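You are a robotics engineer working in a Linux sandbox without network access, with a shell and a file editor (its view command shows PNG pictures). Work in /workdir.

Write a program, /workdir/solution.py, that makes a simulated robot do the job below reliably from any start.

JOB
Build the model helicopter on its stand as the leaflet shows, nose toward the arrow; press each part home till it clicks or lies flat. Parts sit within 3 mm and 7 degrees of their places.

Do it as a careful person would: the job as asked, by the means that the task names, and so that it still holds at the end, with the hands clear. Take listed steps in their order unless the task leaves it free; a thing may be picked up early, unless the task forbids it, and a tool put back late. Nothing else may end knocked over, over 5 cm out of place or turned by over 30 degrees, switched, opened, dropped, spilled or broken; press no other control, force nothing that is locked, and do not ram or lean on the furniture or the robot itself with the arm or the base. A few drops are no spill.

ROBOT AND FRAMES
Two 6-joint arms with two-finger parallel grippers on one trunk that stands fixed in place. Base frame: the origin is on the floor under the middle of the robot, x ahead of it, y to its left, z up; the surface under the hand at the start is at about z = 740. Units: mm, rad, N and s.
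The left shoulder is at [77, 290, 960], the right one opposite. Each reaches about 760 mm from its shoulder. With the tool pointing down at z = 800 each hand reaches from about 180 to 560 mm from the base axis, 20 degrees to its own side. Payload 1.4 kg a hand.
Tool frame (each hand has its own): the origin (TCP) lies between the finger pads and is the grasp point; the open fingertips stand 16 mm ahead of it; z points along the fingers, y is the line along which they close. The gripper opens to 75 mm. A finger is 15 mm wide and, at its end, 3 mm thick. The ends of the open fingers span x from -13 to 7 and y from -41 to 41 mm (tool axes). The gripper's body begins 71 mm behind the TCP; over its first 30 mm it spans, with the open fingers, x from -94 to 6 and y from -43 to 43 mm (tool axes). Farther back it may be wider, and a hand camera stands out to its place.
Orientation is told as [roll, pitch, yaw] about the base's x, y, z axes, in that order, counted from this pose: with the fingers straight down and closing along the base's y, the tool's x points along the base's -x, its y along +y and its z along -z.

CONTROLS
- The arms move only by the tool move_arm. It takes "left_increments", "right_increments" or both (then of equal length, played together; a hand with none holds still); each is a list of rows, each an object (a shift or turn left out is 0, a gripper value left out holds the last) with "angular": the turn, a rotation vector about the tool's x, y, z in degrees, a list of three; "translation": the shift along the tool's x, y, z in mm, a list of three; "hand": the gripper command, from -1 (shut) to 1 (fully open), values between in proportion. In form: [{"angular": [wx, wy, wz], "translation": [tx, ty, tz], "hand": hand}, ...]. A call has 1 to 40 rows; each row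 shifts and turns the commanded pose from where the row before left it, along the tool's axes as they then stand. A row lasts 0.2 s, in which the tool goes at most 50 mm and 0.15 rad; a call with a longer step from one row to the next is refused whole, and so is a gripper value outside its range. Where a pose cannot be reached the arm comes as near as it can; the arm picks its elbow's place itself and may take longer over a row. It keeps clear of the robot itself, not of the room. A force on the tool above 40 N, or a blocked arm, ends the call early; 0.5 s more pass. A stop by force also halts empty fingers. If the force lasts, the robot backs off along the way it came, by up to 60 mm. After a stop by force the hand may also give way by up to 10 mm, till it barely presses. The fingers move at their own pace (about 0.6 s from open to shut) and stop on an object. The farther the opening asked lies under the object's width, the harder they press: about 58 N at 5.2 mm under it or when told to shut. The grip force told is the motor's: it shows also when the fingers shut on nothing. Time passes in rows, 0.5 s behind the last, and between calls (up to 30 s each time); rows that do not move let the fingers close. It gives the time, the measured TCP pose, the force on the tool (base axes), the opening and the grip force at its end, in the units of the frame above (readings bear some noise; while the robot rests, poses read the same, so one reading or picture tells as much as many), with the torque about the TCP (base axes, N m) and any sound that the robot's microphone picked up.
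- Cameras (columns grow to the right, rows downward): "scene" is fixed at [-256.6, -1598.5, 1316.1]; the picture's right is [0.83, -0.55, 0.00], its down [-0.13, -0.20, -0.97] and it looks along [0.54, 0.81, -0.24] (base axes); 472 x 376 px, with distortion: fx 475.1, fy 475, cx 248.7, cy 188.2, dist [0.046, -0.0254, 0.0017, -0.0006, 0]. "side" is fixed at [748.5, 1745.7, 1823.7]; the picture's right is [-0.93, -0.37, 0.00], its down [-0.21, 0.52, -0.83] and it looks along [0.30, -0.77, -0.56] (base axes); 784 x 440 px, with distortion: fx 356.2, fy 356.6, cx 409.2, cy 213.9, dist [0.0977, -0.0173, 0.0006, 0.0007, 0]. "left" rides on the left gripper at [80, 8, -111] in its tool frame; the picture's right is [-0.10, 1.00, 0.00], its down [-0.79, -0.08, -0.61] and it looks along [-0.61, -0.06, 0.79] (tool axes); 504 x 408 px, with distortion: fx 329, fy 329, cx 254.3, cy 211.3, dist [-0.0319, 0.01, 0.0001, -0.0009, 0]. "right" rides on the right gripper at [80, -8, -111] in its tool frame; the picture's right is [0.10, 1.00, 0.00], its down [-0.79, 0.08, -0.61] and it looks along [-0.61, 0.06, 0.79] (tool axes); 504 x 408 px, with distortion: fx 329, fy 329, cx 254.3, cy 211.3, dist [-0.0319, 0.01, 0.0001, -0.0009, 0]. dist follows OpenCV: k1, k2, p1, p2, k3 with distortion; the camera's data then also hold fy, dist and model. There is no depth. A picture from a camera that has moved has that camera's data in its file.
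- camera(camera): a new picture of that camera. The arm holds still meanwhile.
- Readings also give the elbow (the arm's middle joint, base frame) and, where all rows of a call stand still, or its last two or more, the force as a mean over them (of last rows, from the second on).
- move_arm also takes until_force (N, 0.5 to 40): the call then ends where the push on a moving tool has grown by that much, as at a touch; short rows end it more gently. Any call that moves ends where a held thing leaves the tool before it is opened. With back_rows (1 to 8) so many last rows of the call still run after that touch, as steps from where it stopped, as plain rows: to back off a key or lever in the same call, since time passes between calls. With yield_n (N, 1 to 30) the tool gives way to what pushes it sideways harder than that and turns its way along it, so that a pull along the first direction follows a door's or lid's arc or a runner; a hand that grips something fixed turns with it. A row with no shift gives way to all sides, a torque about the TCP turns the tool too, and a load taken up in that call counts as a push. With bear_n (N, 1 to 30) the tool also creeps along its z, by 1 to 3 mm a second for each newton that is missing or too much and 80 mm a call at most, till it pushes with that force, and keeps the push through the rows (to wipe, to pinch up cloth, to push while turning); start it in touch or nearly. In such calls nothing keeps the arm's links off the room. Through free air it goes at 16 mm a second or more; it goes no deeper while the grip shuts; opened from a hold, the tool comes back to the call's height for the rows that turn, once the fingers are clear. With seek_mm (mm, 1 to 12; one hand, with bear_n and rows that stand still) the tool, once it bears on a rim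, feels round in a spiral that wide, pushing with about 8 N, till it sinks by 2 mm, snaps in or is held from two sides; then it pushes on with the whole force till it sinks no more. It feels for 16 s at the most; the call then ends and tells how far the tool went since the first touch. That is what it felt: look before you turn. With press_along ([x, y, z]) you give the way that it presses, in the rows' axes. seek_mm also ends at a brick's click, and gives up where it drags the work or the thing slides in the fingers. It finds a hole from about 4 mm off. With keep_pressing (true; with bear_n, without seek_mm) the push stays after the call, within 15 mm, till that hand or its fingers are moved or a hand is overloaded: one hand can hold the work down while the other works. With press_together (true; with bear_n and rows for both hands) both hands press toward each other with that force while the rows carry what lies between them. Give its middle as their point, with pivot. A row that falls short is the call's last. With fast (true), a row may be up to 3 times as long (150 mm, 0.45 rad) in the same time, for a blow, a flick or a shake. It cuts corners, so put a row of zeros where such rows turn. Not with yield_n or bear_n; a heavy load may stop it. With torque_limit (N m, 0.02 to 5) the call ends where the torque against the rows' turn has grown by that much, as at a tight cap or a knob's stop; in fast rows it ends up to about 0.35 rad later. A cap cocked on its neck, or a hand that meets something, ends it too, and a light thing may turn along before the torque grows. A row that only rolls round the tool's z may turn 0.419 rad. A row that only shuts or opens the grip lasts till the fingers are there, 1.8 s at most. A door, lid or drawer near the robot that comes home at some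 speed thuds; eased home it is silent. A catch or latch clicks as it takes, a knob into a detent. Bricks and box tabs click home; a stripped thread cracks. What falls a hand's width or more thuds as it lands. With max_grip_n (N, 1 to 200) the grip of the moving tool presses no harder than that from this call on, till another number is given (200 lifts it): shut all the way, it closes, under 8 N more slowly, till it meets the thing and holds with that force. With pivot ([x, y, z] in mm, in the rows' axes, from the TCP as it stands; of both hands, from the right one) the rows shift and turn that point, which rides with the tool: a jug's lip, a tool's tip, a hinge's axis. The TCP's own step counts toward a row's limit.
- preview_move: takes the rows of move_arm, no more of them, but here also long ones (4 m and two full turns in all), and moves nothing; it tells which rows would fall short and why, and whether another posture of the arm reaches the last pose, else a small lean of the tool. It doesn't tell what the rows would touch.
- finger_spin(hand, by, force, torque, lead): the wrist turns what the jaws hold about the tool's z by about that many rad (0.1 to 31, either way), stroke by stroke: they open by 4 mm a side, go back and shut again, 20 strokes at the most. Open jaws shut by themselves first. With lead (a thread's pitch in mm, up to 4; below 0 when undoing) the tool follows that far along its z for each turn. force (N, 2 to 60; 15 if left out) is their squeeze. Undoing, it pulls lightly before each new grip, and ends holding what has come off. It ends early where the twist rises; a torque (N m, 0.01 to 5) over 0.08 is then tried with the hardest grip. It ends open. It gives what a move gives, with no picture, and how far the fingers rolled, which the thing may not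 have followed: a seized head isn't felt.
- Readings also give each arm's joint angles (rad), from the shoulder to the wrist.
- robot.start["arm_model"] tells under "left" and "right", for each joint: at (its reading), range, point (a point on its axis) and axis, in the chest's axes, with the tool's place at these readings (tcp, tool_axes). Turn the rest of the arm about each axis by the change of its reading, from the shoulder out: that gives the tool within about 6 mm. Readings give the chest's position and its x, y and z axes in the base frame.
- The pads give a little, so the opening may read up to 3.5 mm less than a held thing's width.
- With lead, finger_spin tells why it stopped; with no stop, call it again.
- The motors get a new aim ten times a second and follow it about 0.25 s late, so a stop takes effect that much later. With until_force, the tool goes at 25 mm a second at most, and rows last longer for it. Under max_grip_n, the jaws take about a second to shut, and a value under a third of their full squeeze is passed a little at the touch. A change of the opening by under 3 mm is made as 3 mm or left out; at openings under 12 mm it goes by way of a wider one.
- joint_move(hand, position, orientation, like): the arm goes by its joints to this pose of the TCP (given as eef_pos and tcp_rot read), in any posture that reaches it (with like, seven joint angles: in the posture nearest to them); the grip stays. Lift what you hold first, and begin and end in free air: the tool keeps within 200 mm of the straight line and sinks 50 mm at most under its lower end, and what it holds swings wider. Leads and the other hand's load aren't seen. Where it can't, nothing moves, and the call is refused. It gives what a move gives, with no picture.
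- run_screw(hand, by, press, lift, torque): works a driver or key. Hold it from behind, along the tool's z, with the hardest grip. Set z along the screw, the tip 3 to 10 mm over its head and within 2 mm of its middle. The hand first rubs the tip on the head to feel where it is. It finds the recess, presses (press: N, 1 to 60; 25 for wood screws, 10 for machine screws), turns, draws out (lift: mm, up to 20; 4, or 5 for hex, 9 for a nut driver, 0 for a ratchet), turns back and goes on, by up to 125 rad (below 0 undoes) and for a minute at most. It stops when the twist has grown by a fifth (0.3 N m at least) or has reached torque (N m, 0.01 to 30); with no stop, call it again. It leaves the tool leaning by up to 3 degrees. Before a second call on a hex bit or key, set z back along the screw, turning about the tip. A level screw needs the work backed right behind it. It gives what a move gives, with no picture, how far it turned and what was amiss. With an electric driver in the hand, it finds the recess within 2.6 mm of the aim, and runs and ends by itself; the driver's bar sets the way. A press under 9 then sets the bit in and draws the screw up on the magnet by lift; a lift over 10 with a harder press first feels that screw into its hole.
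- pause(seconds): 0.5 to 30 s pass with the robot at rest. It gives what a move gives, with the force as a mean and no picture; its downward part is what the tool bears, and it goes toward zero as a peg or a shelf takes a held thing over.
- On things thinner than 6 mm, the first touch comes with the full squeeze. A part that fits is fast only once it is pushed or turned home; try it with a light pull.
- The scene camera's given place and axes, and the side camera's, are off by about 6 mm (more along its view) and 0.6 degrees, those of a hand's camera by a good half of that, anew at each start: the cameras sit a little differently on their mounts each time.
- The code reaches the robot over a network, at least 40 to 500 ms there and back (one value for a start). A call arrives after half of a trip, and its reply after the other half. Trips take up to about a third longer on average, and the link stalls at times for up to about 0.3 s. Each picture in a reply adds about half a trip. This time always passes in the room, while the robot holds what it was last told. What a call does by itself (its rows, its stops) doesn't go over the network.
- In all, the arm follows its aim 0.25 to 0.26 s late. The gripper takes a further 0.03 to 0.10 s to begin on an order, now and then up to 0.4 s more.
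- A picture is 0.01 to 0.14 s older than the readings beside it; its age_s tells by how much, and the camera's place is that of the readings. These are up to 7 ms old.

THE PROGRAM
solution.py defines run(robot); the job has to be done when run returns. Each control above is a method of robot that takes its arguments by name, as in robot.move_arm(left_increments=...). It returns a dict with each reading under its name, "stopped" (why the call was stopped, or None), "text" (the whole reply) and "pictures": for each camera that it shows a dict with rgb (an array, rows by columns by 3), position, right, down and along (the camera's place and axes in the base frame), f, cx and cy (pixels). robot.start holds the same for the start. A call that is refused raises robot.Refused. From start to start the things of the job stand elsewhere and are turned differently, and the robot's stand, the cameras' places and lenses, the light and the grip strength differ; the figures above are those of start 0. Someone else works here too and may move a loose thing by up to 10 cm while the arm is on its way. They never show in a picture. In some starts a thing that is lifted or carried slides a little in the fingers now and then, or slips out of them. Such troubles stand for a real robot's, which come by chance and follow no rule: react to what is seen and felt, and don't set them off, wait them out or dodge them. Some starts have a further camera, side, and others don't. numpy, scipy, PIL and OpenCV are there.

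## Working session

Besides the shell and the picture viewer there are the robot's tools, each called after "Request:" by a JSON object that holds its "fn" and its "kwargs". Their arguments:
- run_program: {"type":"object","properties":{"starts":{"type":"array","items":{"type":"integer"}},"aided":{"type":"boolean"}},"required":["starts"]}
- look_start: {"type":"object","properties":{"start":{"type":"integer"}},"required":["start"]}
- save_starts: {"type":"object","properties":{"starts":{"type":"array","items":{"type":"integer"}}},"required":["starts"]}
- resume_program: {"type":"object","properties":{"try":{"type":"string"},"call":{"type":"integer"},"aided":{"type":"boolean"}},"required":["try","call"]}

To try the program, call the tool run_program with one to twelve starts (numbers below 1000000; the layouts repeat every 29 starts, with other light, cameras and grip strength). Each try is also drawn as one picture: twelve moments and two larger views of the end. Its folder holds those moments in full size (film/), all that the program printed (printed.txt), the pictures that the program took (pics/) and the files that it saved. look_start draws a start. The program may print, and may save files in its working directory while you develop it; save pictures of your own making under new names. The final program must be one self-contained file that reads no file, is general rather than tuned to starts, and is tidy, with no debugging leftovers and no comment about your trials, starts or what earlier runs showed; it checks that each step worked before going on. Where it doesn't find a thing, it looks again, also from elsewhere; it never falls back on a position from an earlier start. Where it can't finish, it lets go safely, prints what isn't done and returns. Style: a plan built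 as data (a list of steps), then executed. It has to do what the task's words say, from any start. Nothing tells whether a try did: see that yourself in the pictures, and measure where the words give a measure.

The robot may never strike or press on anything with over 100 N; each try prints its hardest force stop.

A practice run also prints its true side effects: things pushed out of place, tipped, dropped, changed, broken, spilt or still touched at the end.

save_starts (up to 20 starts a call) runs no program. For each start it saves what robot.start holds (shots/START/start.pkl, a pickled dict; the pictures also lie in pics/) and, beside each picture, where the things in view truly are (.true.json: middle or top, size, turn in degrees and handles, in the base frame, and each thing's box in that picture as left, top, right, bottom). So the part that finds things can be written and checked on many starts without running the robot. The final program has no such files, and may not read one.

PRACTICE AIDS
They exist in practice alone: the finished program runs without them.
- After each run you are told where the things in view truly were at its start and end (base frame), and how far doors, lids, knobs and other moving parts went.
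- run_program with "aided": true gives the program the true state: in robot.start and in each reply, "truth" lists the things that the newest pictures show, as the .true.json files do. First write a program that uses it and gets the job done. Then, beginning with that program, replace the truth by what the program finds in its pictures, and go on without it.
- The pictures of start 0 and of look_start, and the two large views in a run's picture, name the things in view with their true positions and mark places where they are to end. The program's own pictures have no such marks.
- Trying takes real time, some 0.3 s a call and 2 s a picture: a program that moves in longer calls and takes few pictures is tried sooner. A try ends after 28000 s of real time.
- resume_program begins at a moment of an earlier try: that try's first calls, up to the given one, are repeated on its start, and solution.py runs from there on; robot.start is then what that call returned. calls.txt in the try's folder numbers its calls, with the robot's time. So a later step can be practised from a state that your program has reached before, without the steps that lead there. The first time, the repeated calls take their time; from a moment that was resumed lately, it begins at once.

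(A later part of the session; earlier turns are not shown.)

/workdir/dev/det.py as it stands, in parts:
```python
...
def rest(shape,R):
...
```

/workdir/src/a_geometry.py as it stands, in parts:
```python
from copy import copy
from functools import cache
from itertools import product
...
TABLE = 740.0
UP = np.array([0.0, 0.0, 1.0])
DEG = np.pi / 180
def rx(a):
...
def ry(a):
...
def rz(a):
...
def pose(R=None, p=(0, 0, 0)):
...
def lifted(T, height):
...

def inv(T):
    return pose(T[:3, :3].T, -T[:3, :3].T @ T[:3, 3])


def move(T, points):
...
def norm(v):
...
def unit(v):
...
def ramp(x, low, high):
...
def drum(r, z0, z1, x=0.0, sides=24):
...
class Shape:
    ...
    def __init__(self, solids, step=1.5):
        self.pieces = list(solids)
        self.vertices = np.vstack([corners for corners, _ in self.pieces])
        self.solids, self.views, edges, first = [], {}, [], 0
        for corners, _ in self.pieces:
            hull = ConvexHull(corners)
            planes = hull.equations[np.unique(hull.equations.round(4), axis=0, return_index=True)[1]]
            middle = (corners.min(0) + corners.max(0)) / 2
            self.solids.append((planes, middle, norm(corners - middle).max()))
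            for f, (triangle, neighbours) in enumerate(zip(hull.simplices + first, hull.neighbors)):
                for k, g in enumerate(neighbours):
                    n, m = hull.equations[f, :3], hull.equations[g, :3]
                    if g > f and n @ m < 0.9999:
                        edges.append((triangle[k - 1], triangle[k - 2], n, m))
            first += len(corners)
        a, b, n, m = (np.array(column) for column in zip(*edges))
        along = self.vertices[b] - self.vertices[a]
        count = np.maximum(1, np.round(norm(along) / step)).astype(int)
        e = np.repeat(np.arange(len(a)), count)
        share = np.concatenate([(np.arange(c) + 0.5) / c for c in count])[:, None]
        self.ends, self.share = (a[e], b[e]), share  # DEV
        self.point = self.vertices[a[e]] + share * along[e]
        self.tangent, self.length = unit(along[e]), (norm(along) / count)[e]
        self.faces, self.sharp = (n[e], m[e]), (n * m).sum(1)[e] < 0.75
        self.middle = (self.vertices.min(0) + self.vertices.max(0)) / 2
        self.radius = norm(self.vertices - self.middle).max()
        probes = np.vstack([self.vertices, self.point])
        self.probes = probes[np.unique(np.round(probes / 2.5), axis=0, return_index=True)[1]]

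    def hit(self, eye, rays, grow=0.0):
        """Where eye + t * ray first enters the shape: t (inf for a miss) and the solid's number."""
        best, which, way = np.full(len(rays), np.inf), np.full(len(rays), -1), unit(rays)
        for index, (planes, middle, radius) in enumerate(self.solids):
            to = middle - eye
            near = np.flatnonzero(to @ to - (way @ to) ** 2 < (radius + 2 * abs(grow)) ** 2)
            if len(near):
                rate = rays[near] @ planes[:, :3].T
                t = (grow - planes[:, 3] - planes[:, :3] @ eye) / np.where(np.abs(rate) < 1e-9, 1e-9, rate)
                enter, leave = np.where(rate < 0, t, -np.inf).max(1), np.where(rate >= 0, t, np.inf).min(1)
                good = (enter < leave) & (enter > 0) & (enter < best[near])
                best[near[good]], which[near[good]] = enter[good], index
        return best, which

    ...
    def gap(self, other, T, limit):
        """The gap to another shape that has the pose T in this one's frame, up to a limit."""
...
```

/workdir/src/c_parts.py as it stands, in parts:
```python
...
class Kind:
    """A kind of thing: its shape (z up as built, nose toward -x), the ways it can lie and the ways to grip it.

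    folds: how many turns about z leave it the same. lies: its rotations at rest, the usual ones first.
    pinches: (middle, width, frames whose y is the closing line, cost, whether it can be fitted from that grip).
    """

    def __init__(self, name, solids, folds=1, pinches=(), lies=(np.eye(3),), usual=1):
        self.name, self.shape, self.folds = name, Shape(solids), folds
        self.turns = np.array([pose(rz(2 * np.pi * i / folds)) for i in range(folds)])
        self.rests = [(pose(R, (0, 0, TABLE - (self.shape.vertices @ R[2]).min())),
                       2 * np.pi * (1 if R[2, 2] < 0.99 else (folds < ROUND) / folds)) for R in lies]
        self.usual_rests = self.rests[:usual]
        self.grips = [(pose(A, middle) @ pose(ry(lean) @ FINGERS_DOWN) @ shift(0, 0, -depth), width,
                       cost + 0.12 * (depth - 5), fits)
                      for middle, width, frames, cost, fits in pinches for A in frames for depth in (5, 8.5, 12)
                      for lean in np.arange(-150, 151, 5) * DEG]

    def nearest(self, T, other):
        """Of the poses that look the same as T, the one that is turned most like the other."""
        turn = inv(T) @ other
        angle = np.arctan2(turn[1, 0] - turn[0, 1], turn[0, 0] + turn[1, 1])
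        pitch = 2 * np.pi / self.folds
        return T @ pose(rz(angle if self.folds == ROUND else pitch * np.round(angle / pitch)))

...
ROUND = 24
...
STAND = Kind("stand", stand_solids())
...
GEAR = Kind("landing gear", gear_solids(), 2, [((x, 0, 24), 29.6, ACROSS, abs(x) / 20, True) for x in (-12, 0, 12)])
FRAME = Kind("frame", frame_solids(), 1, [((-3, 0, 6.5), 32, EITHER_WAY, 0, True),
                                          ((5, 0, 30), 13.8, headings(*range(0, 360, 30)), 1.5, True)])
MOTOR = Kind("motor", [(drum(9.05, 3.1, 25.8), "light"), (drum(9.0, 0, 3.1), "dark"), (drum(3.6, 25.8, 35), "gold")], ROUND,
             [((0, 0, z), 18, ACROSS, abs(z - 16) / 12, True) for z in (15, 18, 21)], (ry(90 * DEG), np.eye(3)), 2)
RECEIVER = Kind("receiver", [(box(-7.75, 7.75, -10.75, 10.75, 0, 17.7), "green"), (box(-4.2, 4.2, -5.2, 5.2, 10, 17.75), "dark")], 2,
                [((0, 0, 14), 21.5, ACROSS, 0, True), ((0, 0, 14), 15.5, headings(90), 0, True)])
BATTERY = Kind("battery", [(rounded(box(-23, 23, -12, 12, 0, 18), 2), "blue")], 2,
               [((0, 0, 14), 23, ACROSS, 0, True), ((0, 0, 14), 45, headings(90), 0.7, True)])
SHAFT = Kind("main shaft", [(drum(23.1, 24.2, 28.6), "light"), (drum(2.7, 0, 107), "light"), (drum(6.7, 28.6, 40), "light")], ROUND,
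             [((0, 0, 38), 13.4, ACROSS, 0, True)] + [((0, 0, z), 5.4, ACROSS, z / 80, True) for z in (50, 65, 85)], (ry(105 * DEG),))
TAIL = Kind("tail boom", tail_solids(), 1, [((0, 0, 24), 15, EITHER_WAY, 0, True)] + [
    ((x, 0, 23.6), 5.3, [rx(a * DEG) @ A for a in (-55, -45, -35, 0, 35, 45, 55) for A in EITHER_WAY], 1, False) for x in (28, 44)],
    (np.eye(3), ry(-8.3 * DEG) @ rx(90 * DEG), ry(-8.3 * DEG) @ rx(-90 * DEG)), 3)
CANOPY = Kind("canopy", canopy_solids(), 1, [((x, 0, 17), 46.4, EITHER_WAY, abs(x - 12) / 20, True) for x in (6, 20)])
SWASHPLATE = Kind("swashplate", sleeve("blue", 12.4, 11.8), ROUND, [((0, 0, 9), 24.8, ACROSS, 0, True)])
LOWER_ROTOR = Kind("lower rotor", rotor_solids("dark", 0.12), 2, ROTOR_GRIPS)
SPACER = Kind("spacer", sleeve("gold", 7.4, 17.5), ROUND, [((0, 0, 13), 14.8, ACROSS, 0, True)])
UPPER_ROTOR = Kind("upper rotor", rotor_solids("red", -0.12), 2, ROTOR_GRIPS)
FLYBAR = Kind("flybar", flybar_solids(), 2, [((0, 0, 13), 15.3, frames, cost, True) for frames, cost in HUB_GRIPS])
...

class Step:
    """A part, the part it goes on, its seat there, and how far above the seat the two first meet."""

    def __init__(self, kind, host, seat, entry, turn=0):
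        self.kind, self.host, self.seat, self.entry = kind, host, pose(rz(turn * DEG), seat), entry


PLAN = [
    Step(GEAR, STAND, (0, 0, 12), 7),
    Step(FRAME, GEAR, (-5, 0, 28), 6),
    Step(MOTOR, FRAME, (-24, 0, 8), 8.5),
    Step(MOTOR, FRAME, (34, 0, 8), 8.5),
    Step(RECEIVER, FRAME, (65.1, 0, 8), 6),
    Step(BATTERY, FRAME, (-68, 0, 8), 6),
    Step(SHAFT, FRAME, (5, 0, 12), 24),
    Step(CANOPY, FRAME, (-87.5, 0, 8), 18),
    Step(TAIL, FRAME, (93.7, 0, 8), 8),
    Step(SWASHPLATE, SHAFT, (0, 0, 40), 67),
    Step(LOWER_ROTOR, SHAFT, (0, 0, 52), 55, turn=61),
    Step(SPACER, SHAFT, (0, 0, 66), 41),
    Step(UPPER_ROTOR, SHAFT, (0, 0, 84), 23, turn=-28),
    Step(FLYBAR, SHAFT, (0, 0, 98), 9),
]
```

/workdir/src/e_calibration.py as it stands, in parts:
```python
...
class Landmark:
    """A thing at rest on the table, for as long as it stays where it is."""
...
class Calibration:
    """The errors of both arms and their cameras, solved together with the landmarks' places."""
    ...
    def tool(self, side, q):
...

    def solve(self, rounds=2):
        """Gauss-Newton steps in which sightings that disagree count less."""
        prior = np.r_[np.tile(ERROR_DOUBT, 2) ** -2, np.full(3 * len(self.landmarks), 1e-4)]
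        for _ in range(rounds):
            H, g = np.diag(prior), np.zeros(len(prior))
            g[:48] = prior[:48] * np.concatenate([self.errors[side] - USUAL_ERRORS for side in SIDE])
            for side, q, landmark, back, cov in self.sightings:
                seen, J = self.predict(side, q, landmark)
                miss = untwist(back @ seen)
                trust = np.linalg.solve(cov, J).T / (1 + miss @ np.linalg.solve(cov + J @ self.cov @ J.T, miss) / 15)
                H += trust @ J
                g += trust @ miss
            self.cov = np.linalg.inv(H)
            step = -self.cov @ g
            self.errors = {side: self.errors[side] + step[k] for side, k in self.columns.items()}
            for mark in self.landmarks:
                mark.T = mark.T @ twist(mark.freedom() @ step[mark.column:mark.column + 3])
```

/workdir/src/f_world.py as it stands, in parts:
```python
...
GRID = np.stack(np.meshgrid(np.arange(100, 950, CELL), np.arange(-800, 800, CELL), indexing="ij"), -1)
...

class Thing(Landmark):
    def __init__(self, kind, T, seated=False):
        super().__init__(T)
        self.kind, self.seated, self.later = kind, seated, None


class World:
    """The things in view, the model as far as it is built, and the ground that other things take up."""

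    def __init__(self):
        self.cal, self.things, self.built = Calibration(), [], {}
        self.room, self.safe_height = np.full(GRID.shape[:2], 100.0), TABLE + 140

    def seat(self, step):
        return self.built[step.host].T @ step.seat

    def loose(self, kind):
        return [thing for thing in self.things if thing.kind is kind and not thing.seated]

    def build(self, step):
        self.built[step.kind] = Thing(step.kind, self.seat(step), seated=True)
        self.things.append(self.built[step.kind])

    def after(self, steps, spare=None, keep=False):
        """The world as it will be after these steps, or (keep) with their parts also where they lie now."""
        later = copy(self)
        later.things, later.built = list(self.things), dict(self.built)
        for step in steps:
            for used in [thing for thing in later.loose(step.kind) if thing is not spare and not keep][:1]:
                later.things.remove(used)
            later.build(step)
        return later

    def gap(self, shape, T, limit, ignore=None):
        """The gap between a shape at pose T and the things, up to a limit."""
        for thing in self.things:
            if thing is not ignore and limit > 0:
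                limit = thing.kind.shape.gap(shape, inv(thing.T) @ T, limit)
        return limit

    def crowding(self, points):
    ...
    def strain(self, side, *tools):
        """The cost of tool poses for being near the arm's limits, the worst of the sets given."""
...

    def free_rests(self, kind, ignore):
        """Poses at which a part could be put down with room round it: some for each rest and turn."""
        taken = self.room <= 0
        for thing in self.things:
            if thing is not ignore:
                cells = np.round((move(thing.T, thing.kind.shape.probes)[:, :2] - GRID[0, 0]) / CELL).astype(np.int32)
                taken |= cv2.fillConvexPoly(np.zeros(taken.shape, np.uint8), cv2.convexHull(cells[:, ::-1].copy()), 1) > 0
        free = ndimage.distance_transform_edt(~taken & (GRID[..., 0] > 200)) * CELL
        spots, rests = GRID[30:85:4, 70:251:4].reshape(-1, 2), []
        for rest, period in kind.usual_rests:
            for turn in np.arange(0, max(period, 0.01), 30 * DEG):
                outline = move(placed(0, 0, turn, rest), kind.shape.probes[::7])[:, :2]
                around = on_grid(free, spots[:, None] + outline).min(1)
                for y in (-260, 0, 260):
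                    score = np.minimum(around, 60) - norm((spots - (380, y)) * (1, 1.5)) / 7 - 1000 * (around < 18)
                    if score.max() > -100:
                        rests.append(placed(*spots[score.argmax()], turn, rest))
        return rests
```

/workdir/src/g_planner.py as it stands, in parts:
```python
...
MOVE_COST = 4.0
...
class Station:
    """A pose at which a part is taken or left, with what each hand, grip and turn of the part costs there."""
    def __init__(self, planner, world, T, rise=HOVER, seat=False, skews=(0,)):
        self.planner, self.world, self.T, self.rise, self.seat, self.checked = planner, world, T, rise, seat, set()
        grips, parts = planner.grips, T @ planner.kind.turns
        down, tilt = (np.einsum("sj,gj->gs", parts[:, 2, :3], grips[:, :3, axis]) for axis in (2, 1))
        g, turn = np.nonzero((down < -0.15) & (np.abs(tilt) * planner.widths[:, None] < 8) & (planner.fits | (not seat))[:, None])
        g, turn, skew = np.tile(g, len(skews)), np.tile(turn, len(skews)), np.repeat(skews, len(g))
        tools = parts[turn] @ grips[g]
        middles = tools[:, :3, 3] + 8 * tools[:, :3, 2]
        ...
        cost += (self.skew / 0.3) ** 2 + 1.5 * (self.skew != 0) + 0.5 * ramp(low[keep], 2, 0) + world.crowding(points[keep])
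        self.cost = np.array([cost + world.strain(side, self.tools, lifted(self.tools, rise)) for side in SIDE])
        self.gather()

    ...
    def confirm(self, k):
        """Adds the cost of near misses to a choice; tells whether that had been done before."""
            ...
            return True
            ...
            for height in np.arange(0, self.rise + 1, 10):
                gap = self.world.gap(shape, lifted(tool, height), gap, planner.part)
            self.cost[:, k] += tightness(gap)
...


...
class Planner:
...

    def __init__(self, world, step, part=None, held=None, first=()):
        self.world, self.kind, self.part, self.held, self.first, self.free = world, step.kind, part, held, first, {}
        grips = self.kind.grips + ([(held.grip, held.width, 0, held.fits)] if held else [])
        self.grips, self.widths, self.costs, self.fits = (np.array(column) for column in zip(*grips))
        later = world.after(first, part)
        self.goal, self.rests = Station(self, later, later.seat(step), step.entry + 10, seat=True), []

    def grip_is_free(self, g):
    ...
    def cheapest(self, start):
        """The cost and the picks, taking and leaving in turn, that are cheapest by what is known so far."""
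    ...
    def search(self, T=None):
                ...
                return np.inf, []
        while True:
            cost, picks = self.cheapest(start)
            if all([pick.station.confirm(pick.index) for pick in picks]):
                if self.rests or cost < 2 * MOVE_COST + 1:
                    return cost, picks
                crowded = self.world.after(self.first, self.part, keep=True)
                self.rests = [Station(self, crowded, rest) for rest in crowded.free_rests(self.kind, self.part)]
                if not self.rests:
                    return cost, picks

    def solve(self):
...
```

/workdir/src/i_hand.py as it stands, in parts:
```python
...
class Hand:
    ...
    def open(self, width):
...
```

View /workdir/v/a.png

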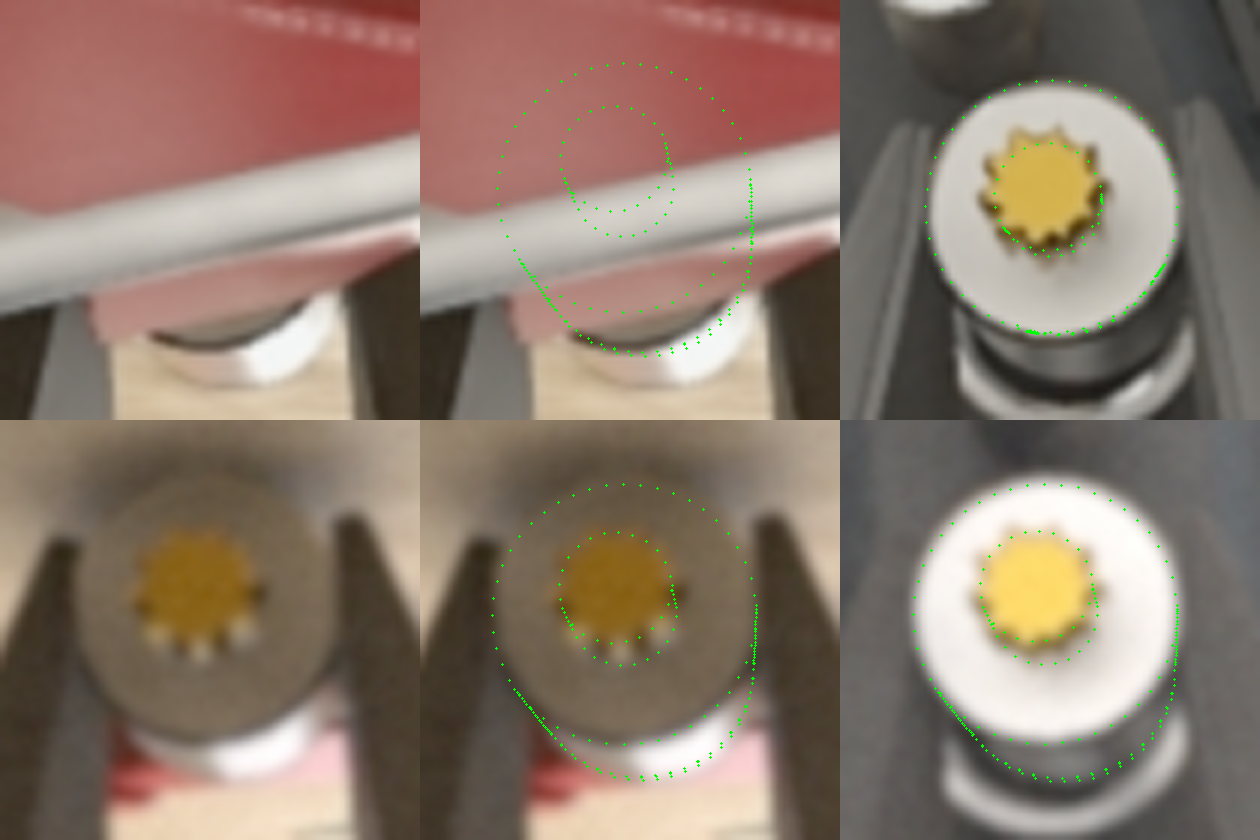

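```bash
cd /workdir && python - <<'E'
def sub(f,a,b,n=1):
    s=open(f).read();assert a in s,(f,a);open(f,'w').write(s.replace(a,b,n))
# geometry
sub('src/a_geometry.py','''def inv(T):''','''def backed(tool, rise):
    """Tool poses raised along a way that draws the open fingers straight off what lies between them."""
    way, raised = UP - tool[..., 2:3, 1] * tool[..., :3, 1], np.array(tool)
    raised[..., :3, 3] += rise * way / way[..., 2:]
    return raised


def inv(T):''')
sub('src/a_geometry.py','''        self.ends, self.share = (a[e], b[e]), share  # DEV
''','')
sub('src/a_geometry.py','''    def hit(self, eye''','''    def undersides(self):
        """The directions that can point down when the shape rests on a table."""
        middles = [corners.mean(0) for corners, _ in self.pieces]
        corners = self.vertices - np.average(middles, 0, [ConvexHull(corners).volume for corners, _ in self.pieces])
        rocks = 0.1 * unit([way for way in product((0, -1, 1), repeat=3)])
        downs = np.unique(ConvexHull(corners).equations[:, :3].round(3), axis=0)
        heights = (unit(downs[:, None] + rocks) @ corners.T).max(-1)
        return [unit(downs[i]) for i in heights[:, 0].argsort() if heights[i].min() > heights[i, 0] - 0.08]

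    def hit(self, eye''')
# parts
sub('src/c_parts.py','''    folds: how many turns about z leave it the same. lies: its rotations at rest, the usual ones first.''','''    folds: how many turns about z leave it the same. lies: its rotations as it usually rests on the table.''')
sub('src/c_parts.py','''lies=(np.eye(3),), usual=1):''','''lies=(np.eye(3),)):''')
sub('src/c_parts.py','''        self.rests = [(pose(R, (0, 0, TABLE - (self.shape.vertices @ R[2]).min())),
                       2 * np.pi * (1 if R[2, 2] < 0.99 else (folds < ROUND) / folds)) for R in lies]
        self.usual_rests = self.rests[:usual]
''','''        self.rests = [self.resting(R) for R in lies]
''')
sub('src/c_parts.py','''    def nearest(self, T, other):''','''    def resting(self, R):
        """The pose on the table with this rotation, and the turn after which it looks the same again."""
        period = 1 if abs(R[2, 2]) < 0.99 else (self.folds < ROUND) / self.folds
        return pose(R, (0, 0, TABLE - (self.shape.vertices @ R[2]).min())), 2 * np.pi * period

    @cached_property
    def any_rests(self):
        """The usual rests and those in which it may end after a fall."""
        rests = list(self.rests)
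        for down in self.shape.undersides():
            if all((self.turns[:, :3, :3] @ down @ -rest[2, :3]).max() < 0.93 for rest, _ in rests):
                rests.append(self.resting(Rotation.align_vectors([-UP], [down])[0].as_matrix()))
        return rests

    def nearest(self, T, other):''')
sub('src/a_geometry.py','from functools import cache','from functools import cache, cached_property')
sub('src/c_parts.py','(ry(90 * DEG), np.eye(3)), 2)','(ry(90 * DEG), np.eye(3)))')
sub('src/c_parts.py','ry(-8.3 * DEG) @ rx(-90 * DEG)), 3)','ry(-8.3 * DEG) @ rx(-90 * DEG)))')
sub('src/c_parts.py','(drum(3.6, 25.8, 35), "gold")','(drum(4.0, 29.5, 35), "gold")')
s=open('src/c_parts.py').read()
s=s[:s.index('class Step:')]+'''class Step:
    """A part, the part it goes on, its seat there, how far above the seat the two first meet, and whether it clicks."""

    def __init__(self, kind, host, seat, entry, clicks, turn=0):
        self.kind, self.host, self.entry, self.clicks = kind, host, entry, clicks
        self.seat = pose(rz(turn * DEG), seat)


PLAN = [
    Step(GEAR, STAND, (0, 0, 12), entry=7, clicks=True),
    Step(FRAME, GEAR, (-5, 0, 28), entry=6, clicks=True),
    Step(MOTOR, FRAME, (-24, 0, 8), entry=9.5, clicks=False),
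    Step(MOTOR, FRAME, (34, 0, 8), entry=9.5, clicks=False),
    Step(RECEIVER, FRAME, (65.1, 0, 8), entry=5, clicks=True),
    Step(BATTERY, FRAME, (-68, 0, 8), entry=5, clicks=None),
    Step(SHAFT, FRAME, (5, 0, 12), entry=24, clicks=True),
    Step(CANOPY, FRAME, (-87.5, 0, 8), entry=18, clicks=True),
    Step(TAIL, FRAME, (93.7, 0, 8), entry=8, clicks=None),
    Step(SWASHPLATE, SHAFT, (0, 0, 40), entry=67, clicks=None),
    Step(LOWER_ROTOR, SHAFT, (0, 0, 52), entry=55, clicks=None, turn=61),
    Step(SPACER, SHAFT, (0, 0, 66), entry=41, clicks=None),
    Step(UPPER_ROTOR, SHAFT, (0, 0, 84), entry=23, clicks=None, turn=-28),
    Step(FLYBAR, SHAFT, (0, 0, 98), entry=9, clicks=None),
]


def place_on_stand(step):
    host = next((other for other in PLAN if other.kind is step.host), None)
    return place_on_stand(host) @ step.seat if host else step.seat


@cache
def model_after(count):
    """The stand with the parts of so many steps on it, as one thing."""
    return Kind("model", STAND.shape.pieces + [(move(place_on_stand(step), corners), colour)
                                               for step in PLAN[:count] for corners, colour in step.kind.shape.pieces])
'''
open('src/c_parts.py','w').write(s)
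# calibration
sub('src/e_calibration.py','''    def solve(self, rounds=2):''','''    def detach(self, landmark):
        """Leaves the sightings of a landmark that has moved with a stand-in at its old place."""
        old = Landmark(landmark.T)
        old.column, landmark.column = landmark.column, None
        self.landmarks = [old if mark is landmark else mark for mark in self.landmarks]
        self.sightings = [(side, q, old if mark is landmark else mark, *seen) for side, q, mark, *seen in self.sightings]

    def solve(self, rounds=2):''')
sub('src/e_calibration.py','''                trust = np.linalg.solve(cov, J).T / (1 + miss @ np.linalg.solve(cov + J @ self.cov @ J.T, miss) / 15)
                H += trust @ J
                g += trust @ miss
''','''                discord = miss @ np.linalg.solve(cov + J @ self.cov @ J.T, miss)
                trust = np.linalg.solve(cov, J).T * (discord < 300) / (1 + discord / 15)
                H += trust @ J
                g += trust @ miss
''')
sub('src/e_calibration.py','np.full(3 * len(self.landmarks), 1e-4)]','np.tile([1, 1e-4, 1e-4], len(self.landmarks))]')
# world
s=open('src/f_world.py').read()
a=s.index('class Thing(');b=s.index('    def gap(self, shape')
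s=s[:a]+'''class Thing(Landmark):
    """A thing on the table; later: what it will cost to fetch it when its turn comes, once that is worked out."""

    def __init__(self, kind, T):
        super().__init__(T)
        self.kind, self.later = kind, None


class Fitted:
    """A part of the model, which goes where the stand goes."""

    def __init__(self, step, stand):
        self.kind, self.place, self.stand = step.kind, place_on_stand(step), stand

    @property
    def T(self):
        return self.stand.T @ self.place


class World:
    """The things in view, the model as far as it is built, and the ground that other things take up."""

    def __init__(self):
        self.cal, self.things, self.stand, self.fitted = Calibration(), [], None, []
        self.room, self.safe_height = np.full(GRID.shape[:2], 100.0), TABLE + 140
        self.mishaps = []

    def seat(self, step):
        return self.stand.T @ place_on_stand(step)

    def loose(self, kind):
        return [thing for thing in self.things if thing.kind is kind and thing not in self.fitted]

    def steps_before(self, step):
        return PLAN[len(self.fitted):PLAN.index(step)]

    def build(self, step):
        self.fitted.append(Fitted(step, self.stand))
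        self.things.append(self.fitted[-1])

    def after(self, steps, spare=None, keep=False):
        """The world as it will be after these steps, or (keep) with their parts also where they lie now."""
        later = copy(self)
        later.things, later.fitted = list(self.things), list(self.fitted)
        for step in steps:
            for used in [thing for thing in later.loose(step.kind) if thing is not spare and not keep][:1]:
                later.things.remove(used)
            later.build(step)
        return later

'''+s[b:]
s=s.replace('''    def free_rests(self, kind, ignore):''','''    def free_rests(self, kind, lies, ignore):''').replace('in kind.usual_rests:','in lies:')
open('src/f_world.py','w').write(s)
# planner
f='src/g_planner.py'
sub(f,'world.strain(side, self.tools, lifted(self.tools, rise))','world.strain(side, self.tools, lifted(self.tools, rise), backed(self.tools, rise))')
sub(f,'gap = self.world.gap(shape, lifted(tool, height), gap, planner.part)','gap = self.world.gap(shape, backed(tool, height), gap, planner.part)')
sub(f,'''    def __init__(self, world, step, part=None, held=None, first=()):
        self.world, self.kind, self.part, self.held, self.first, self.free = world, step.kind, part, held, first, {}
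''','''    def __init__(self, world, step, part=None, held=None):
        self.world, self.kind, self.part, self.held = world, step.kind, part, held
        self.first, self.free = world.steps_before(step), {}
''')
sub(f,'''        later = world.after(first, part)
''','''        for kind, grip in world.mishaps:
            if kind is self.kind:
                unlike = norm((self.grips - grip)[:, :3, :3].reshape(-1, 9)) + norm((self.grips - grip)[:, :3, 3]) / 20
                self.costs += 1.5 * ramp(unlike, 0.6, 0.1)
        later = world.after(self.first, part)
''')
sub(f,'''        while True:
            cost, picks = self.cheapest(start)
            if all([pick.station.confirm(pick.index) for pick in picks]):
                if self.rests or cost < 2 * MOVE_COST + 1:
                    return cost, picks
                crowded = self.world.after(self.first, self.part, keep=True)
                self.rests = [Station(self, crowded, rest) for rest in crowded.free_rests(self.kind, self.part)]
                if not self.rests:
                    return cost, picks
''','''        while True:
            cost, picks = self.cheapest(start)
            if all([pick.station.confirm(pick.index) for pick in picks]):
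                lies = self.kind.any_rests if np.isinf(cost) and self.lies else self.kind.rests
                if cost < 2 * MOVE_COST + 1 or len(lies) <= self.lies:
                    return cost, picks
                crowded = self.world.after(self.first, self.part, keep=True)
                self.rests += [Station(self, crowded, rest) for rest in crowded.free_rests(self.kind, lies[self.lies:], self.part)]
                self.lies = len(lies)
''')
sub(f,'''        self.goal, self.rests = Station(self, later, later.seat(step), step.entry + 10, seat=True), []
''','''        self.goal = Station(self, later, later.seat(step), step.entry + 10, seat=True)
        self.rests, self.lies = [], 0
''')
E
cat > dev/t1.py <<'E'
import sys
sys.path.insert(0,'/workdir/src')
from g_planner import *
for k in dict.fromkeys(s.kind for s in PLAN):
    print(k.name,[(np.round(-r[2,:3],2).tolist(),round(r[2,3]-TABLE,1)) for r,_ in k.any_rests])
t=time.time();m=model_after(13);print(time.time()-t,len(m.shape.point))
E
python dev/t1.py | sed 's/np.float64//g'
```

```text
landing gear [([-0.0, -0.0, -1.0], (-0.1)), ([-0.0, -0.42, 0.91], (31.3)), ([0.0, -0.0, 1.0], (33.2))]
frame [([-0.0, -0.0, -1.0], (0.0)), ([0.04, -0.89, 0.45], (22.5)), ([0.04, 0.89, 0.45], (22.5)), ([0.05, -1.0, -0.0], (21.3)), ([0.05, 1.0, -0.0], (21.3)), ([-0.24, -0.0, 0.97], (35.0)), ([-0.16, -0.39, 0.91], (34.4)), ([-0.16, 0.39, 0.91], (34.4))]
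motor [([1.0, -0.0, -0.0], (9.1)), ([-0.0, -0.0, -1.0], (0.0)), ([0.0, -0.0, 1.0], (35.0))]
receiver [([-0.0, -0.0, -1.0], (0.0)), ([-1.0, -0.0, -0.0], (7.8)), ([0.0, -0.0, 1.0], (17.8)), ([0.0, 1.0, -0.0], (10.8))]
battery [([-0.0, -0.0, -1.0], (0.0)), ([0.0, -0.0, 1.0], (18.0)), ([-0.0, -1.0, -0.0], (12.0)), ([-1.0, -0.0, -0.0], (23.0))]
main shaft [([0.97, -0.0, 0.26], (30.3)), ([-0.47, 0.61, -0.64], (2.1)), ([-0.0, -0.0, -1.0], (0.0))]
canopy [([-0.0, -0.0, -1.0], (0.0)), ([-0.5, -0.04, 0.87], (33.8)), ([1.0, -0.0, -0.0], (46.5))]
tail boom [([-0.0, -0.0, -1.0], (0.0)), ([-0.14, -0.99, -0.0], (8.8)), ([-0.14, 0.99, -0.0], (8.8)), ([-0.0, -0.91, -0.42], (6.8)), ([0.0, 0.91, -0.42], (6.8)), ([-0.08, 0.69, 0.72], (28.4)), ([-0.08, -0.69, 0.72], (28.4)), ([-0.16, -0.0, 0.99], (32.3)), ([-1.0, -0.0, -0.0], (8.0))]
swashplate [([-0.0, -0.0, -1.0], (0.0)), ([0.0, -0.0, 1.0], (11.9)), ([-0.92, 0.38, 0.0], (12.3))]
lower rotor [([-0.0, -0.0, -1.0], (0.0)), ([0.0, -0.0, 1.0], (13.6)), ([-0.01, 0.97, -0.25], (8.6))]
spacer [([-0.0, -0.0, -1.0], (0.0)), ([-0.38, -0.92, 0.0], (7.4)), ([0.0, -0.0, 1.0], (17.5))]
upper rotor [([-0.0, -0.0, -1.0], (0.0)), ([0.0, -0.0, 1.0], (13.6)), ([-0.02, 0.98, -0.21], (8.6))]
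flybar [([-0.0, -0.0, -1.0], (0.0)), ([0.0, -0.0, 1.0], (17.4)), ([-0.06, -1.0, 0.0], (7.7)), ([-0.07, 0.71, 0.71], (17.7))]
0.05812978744506836 22898
```

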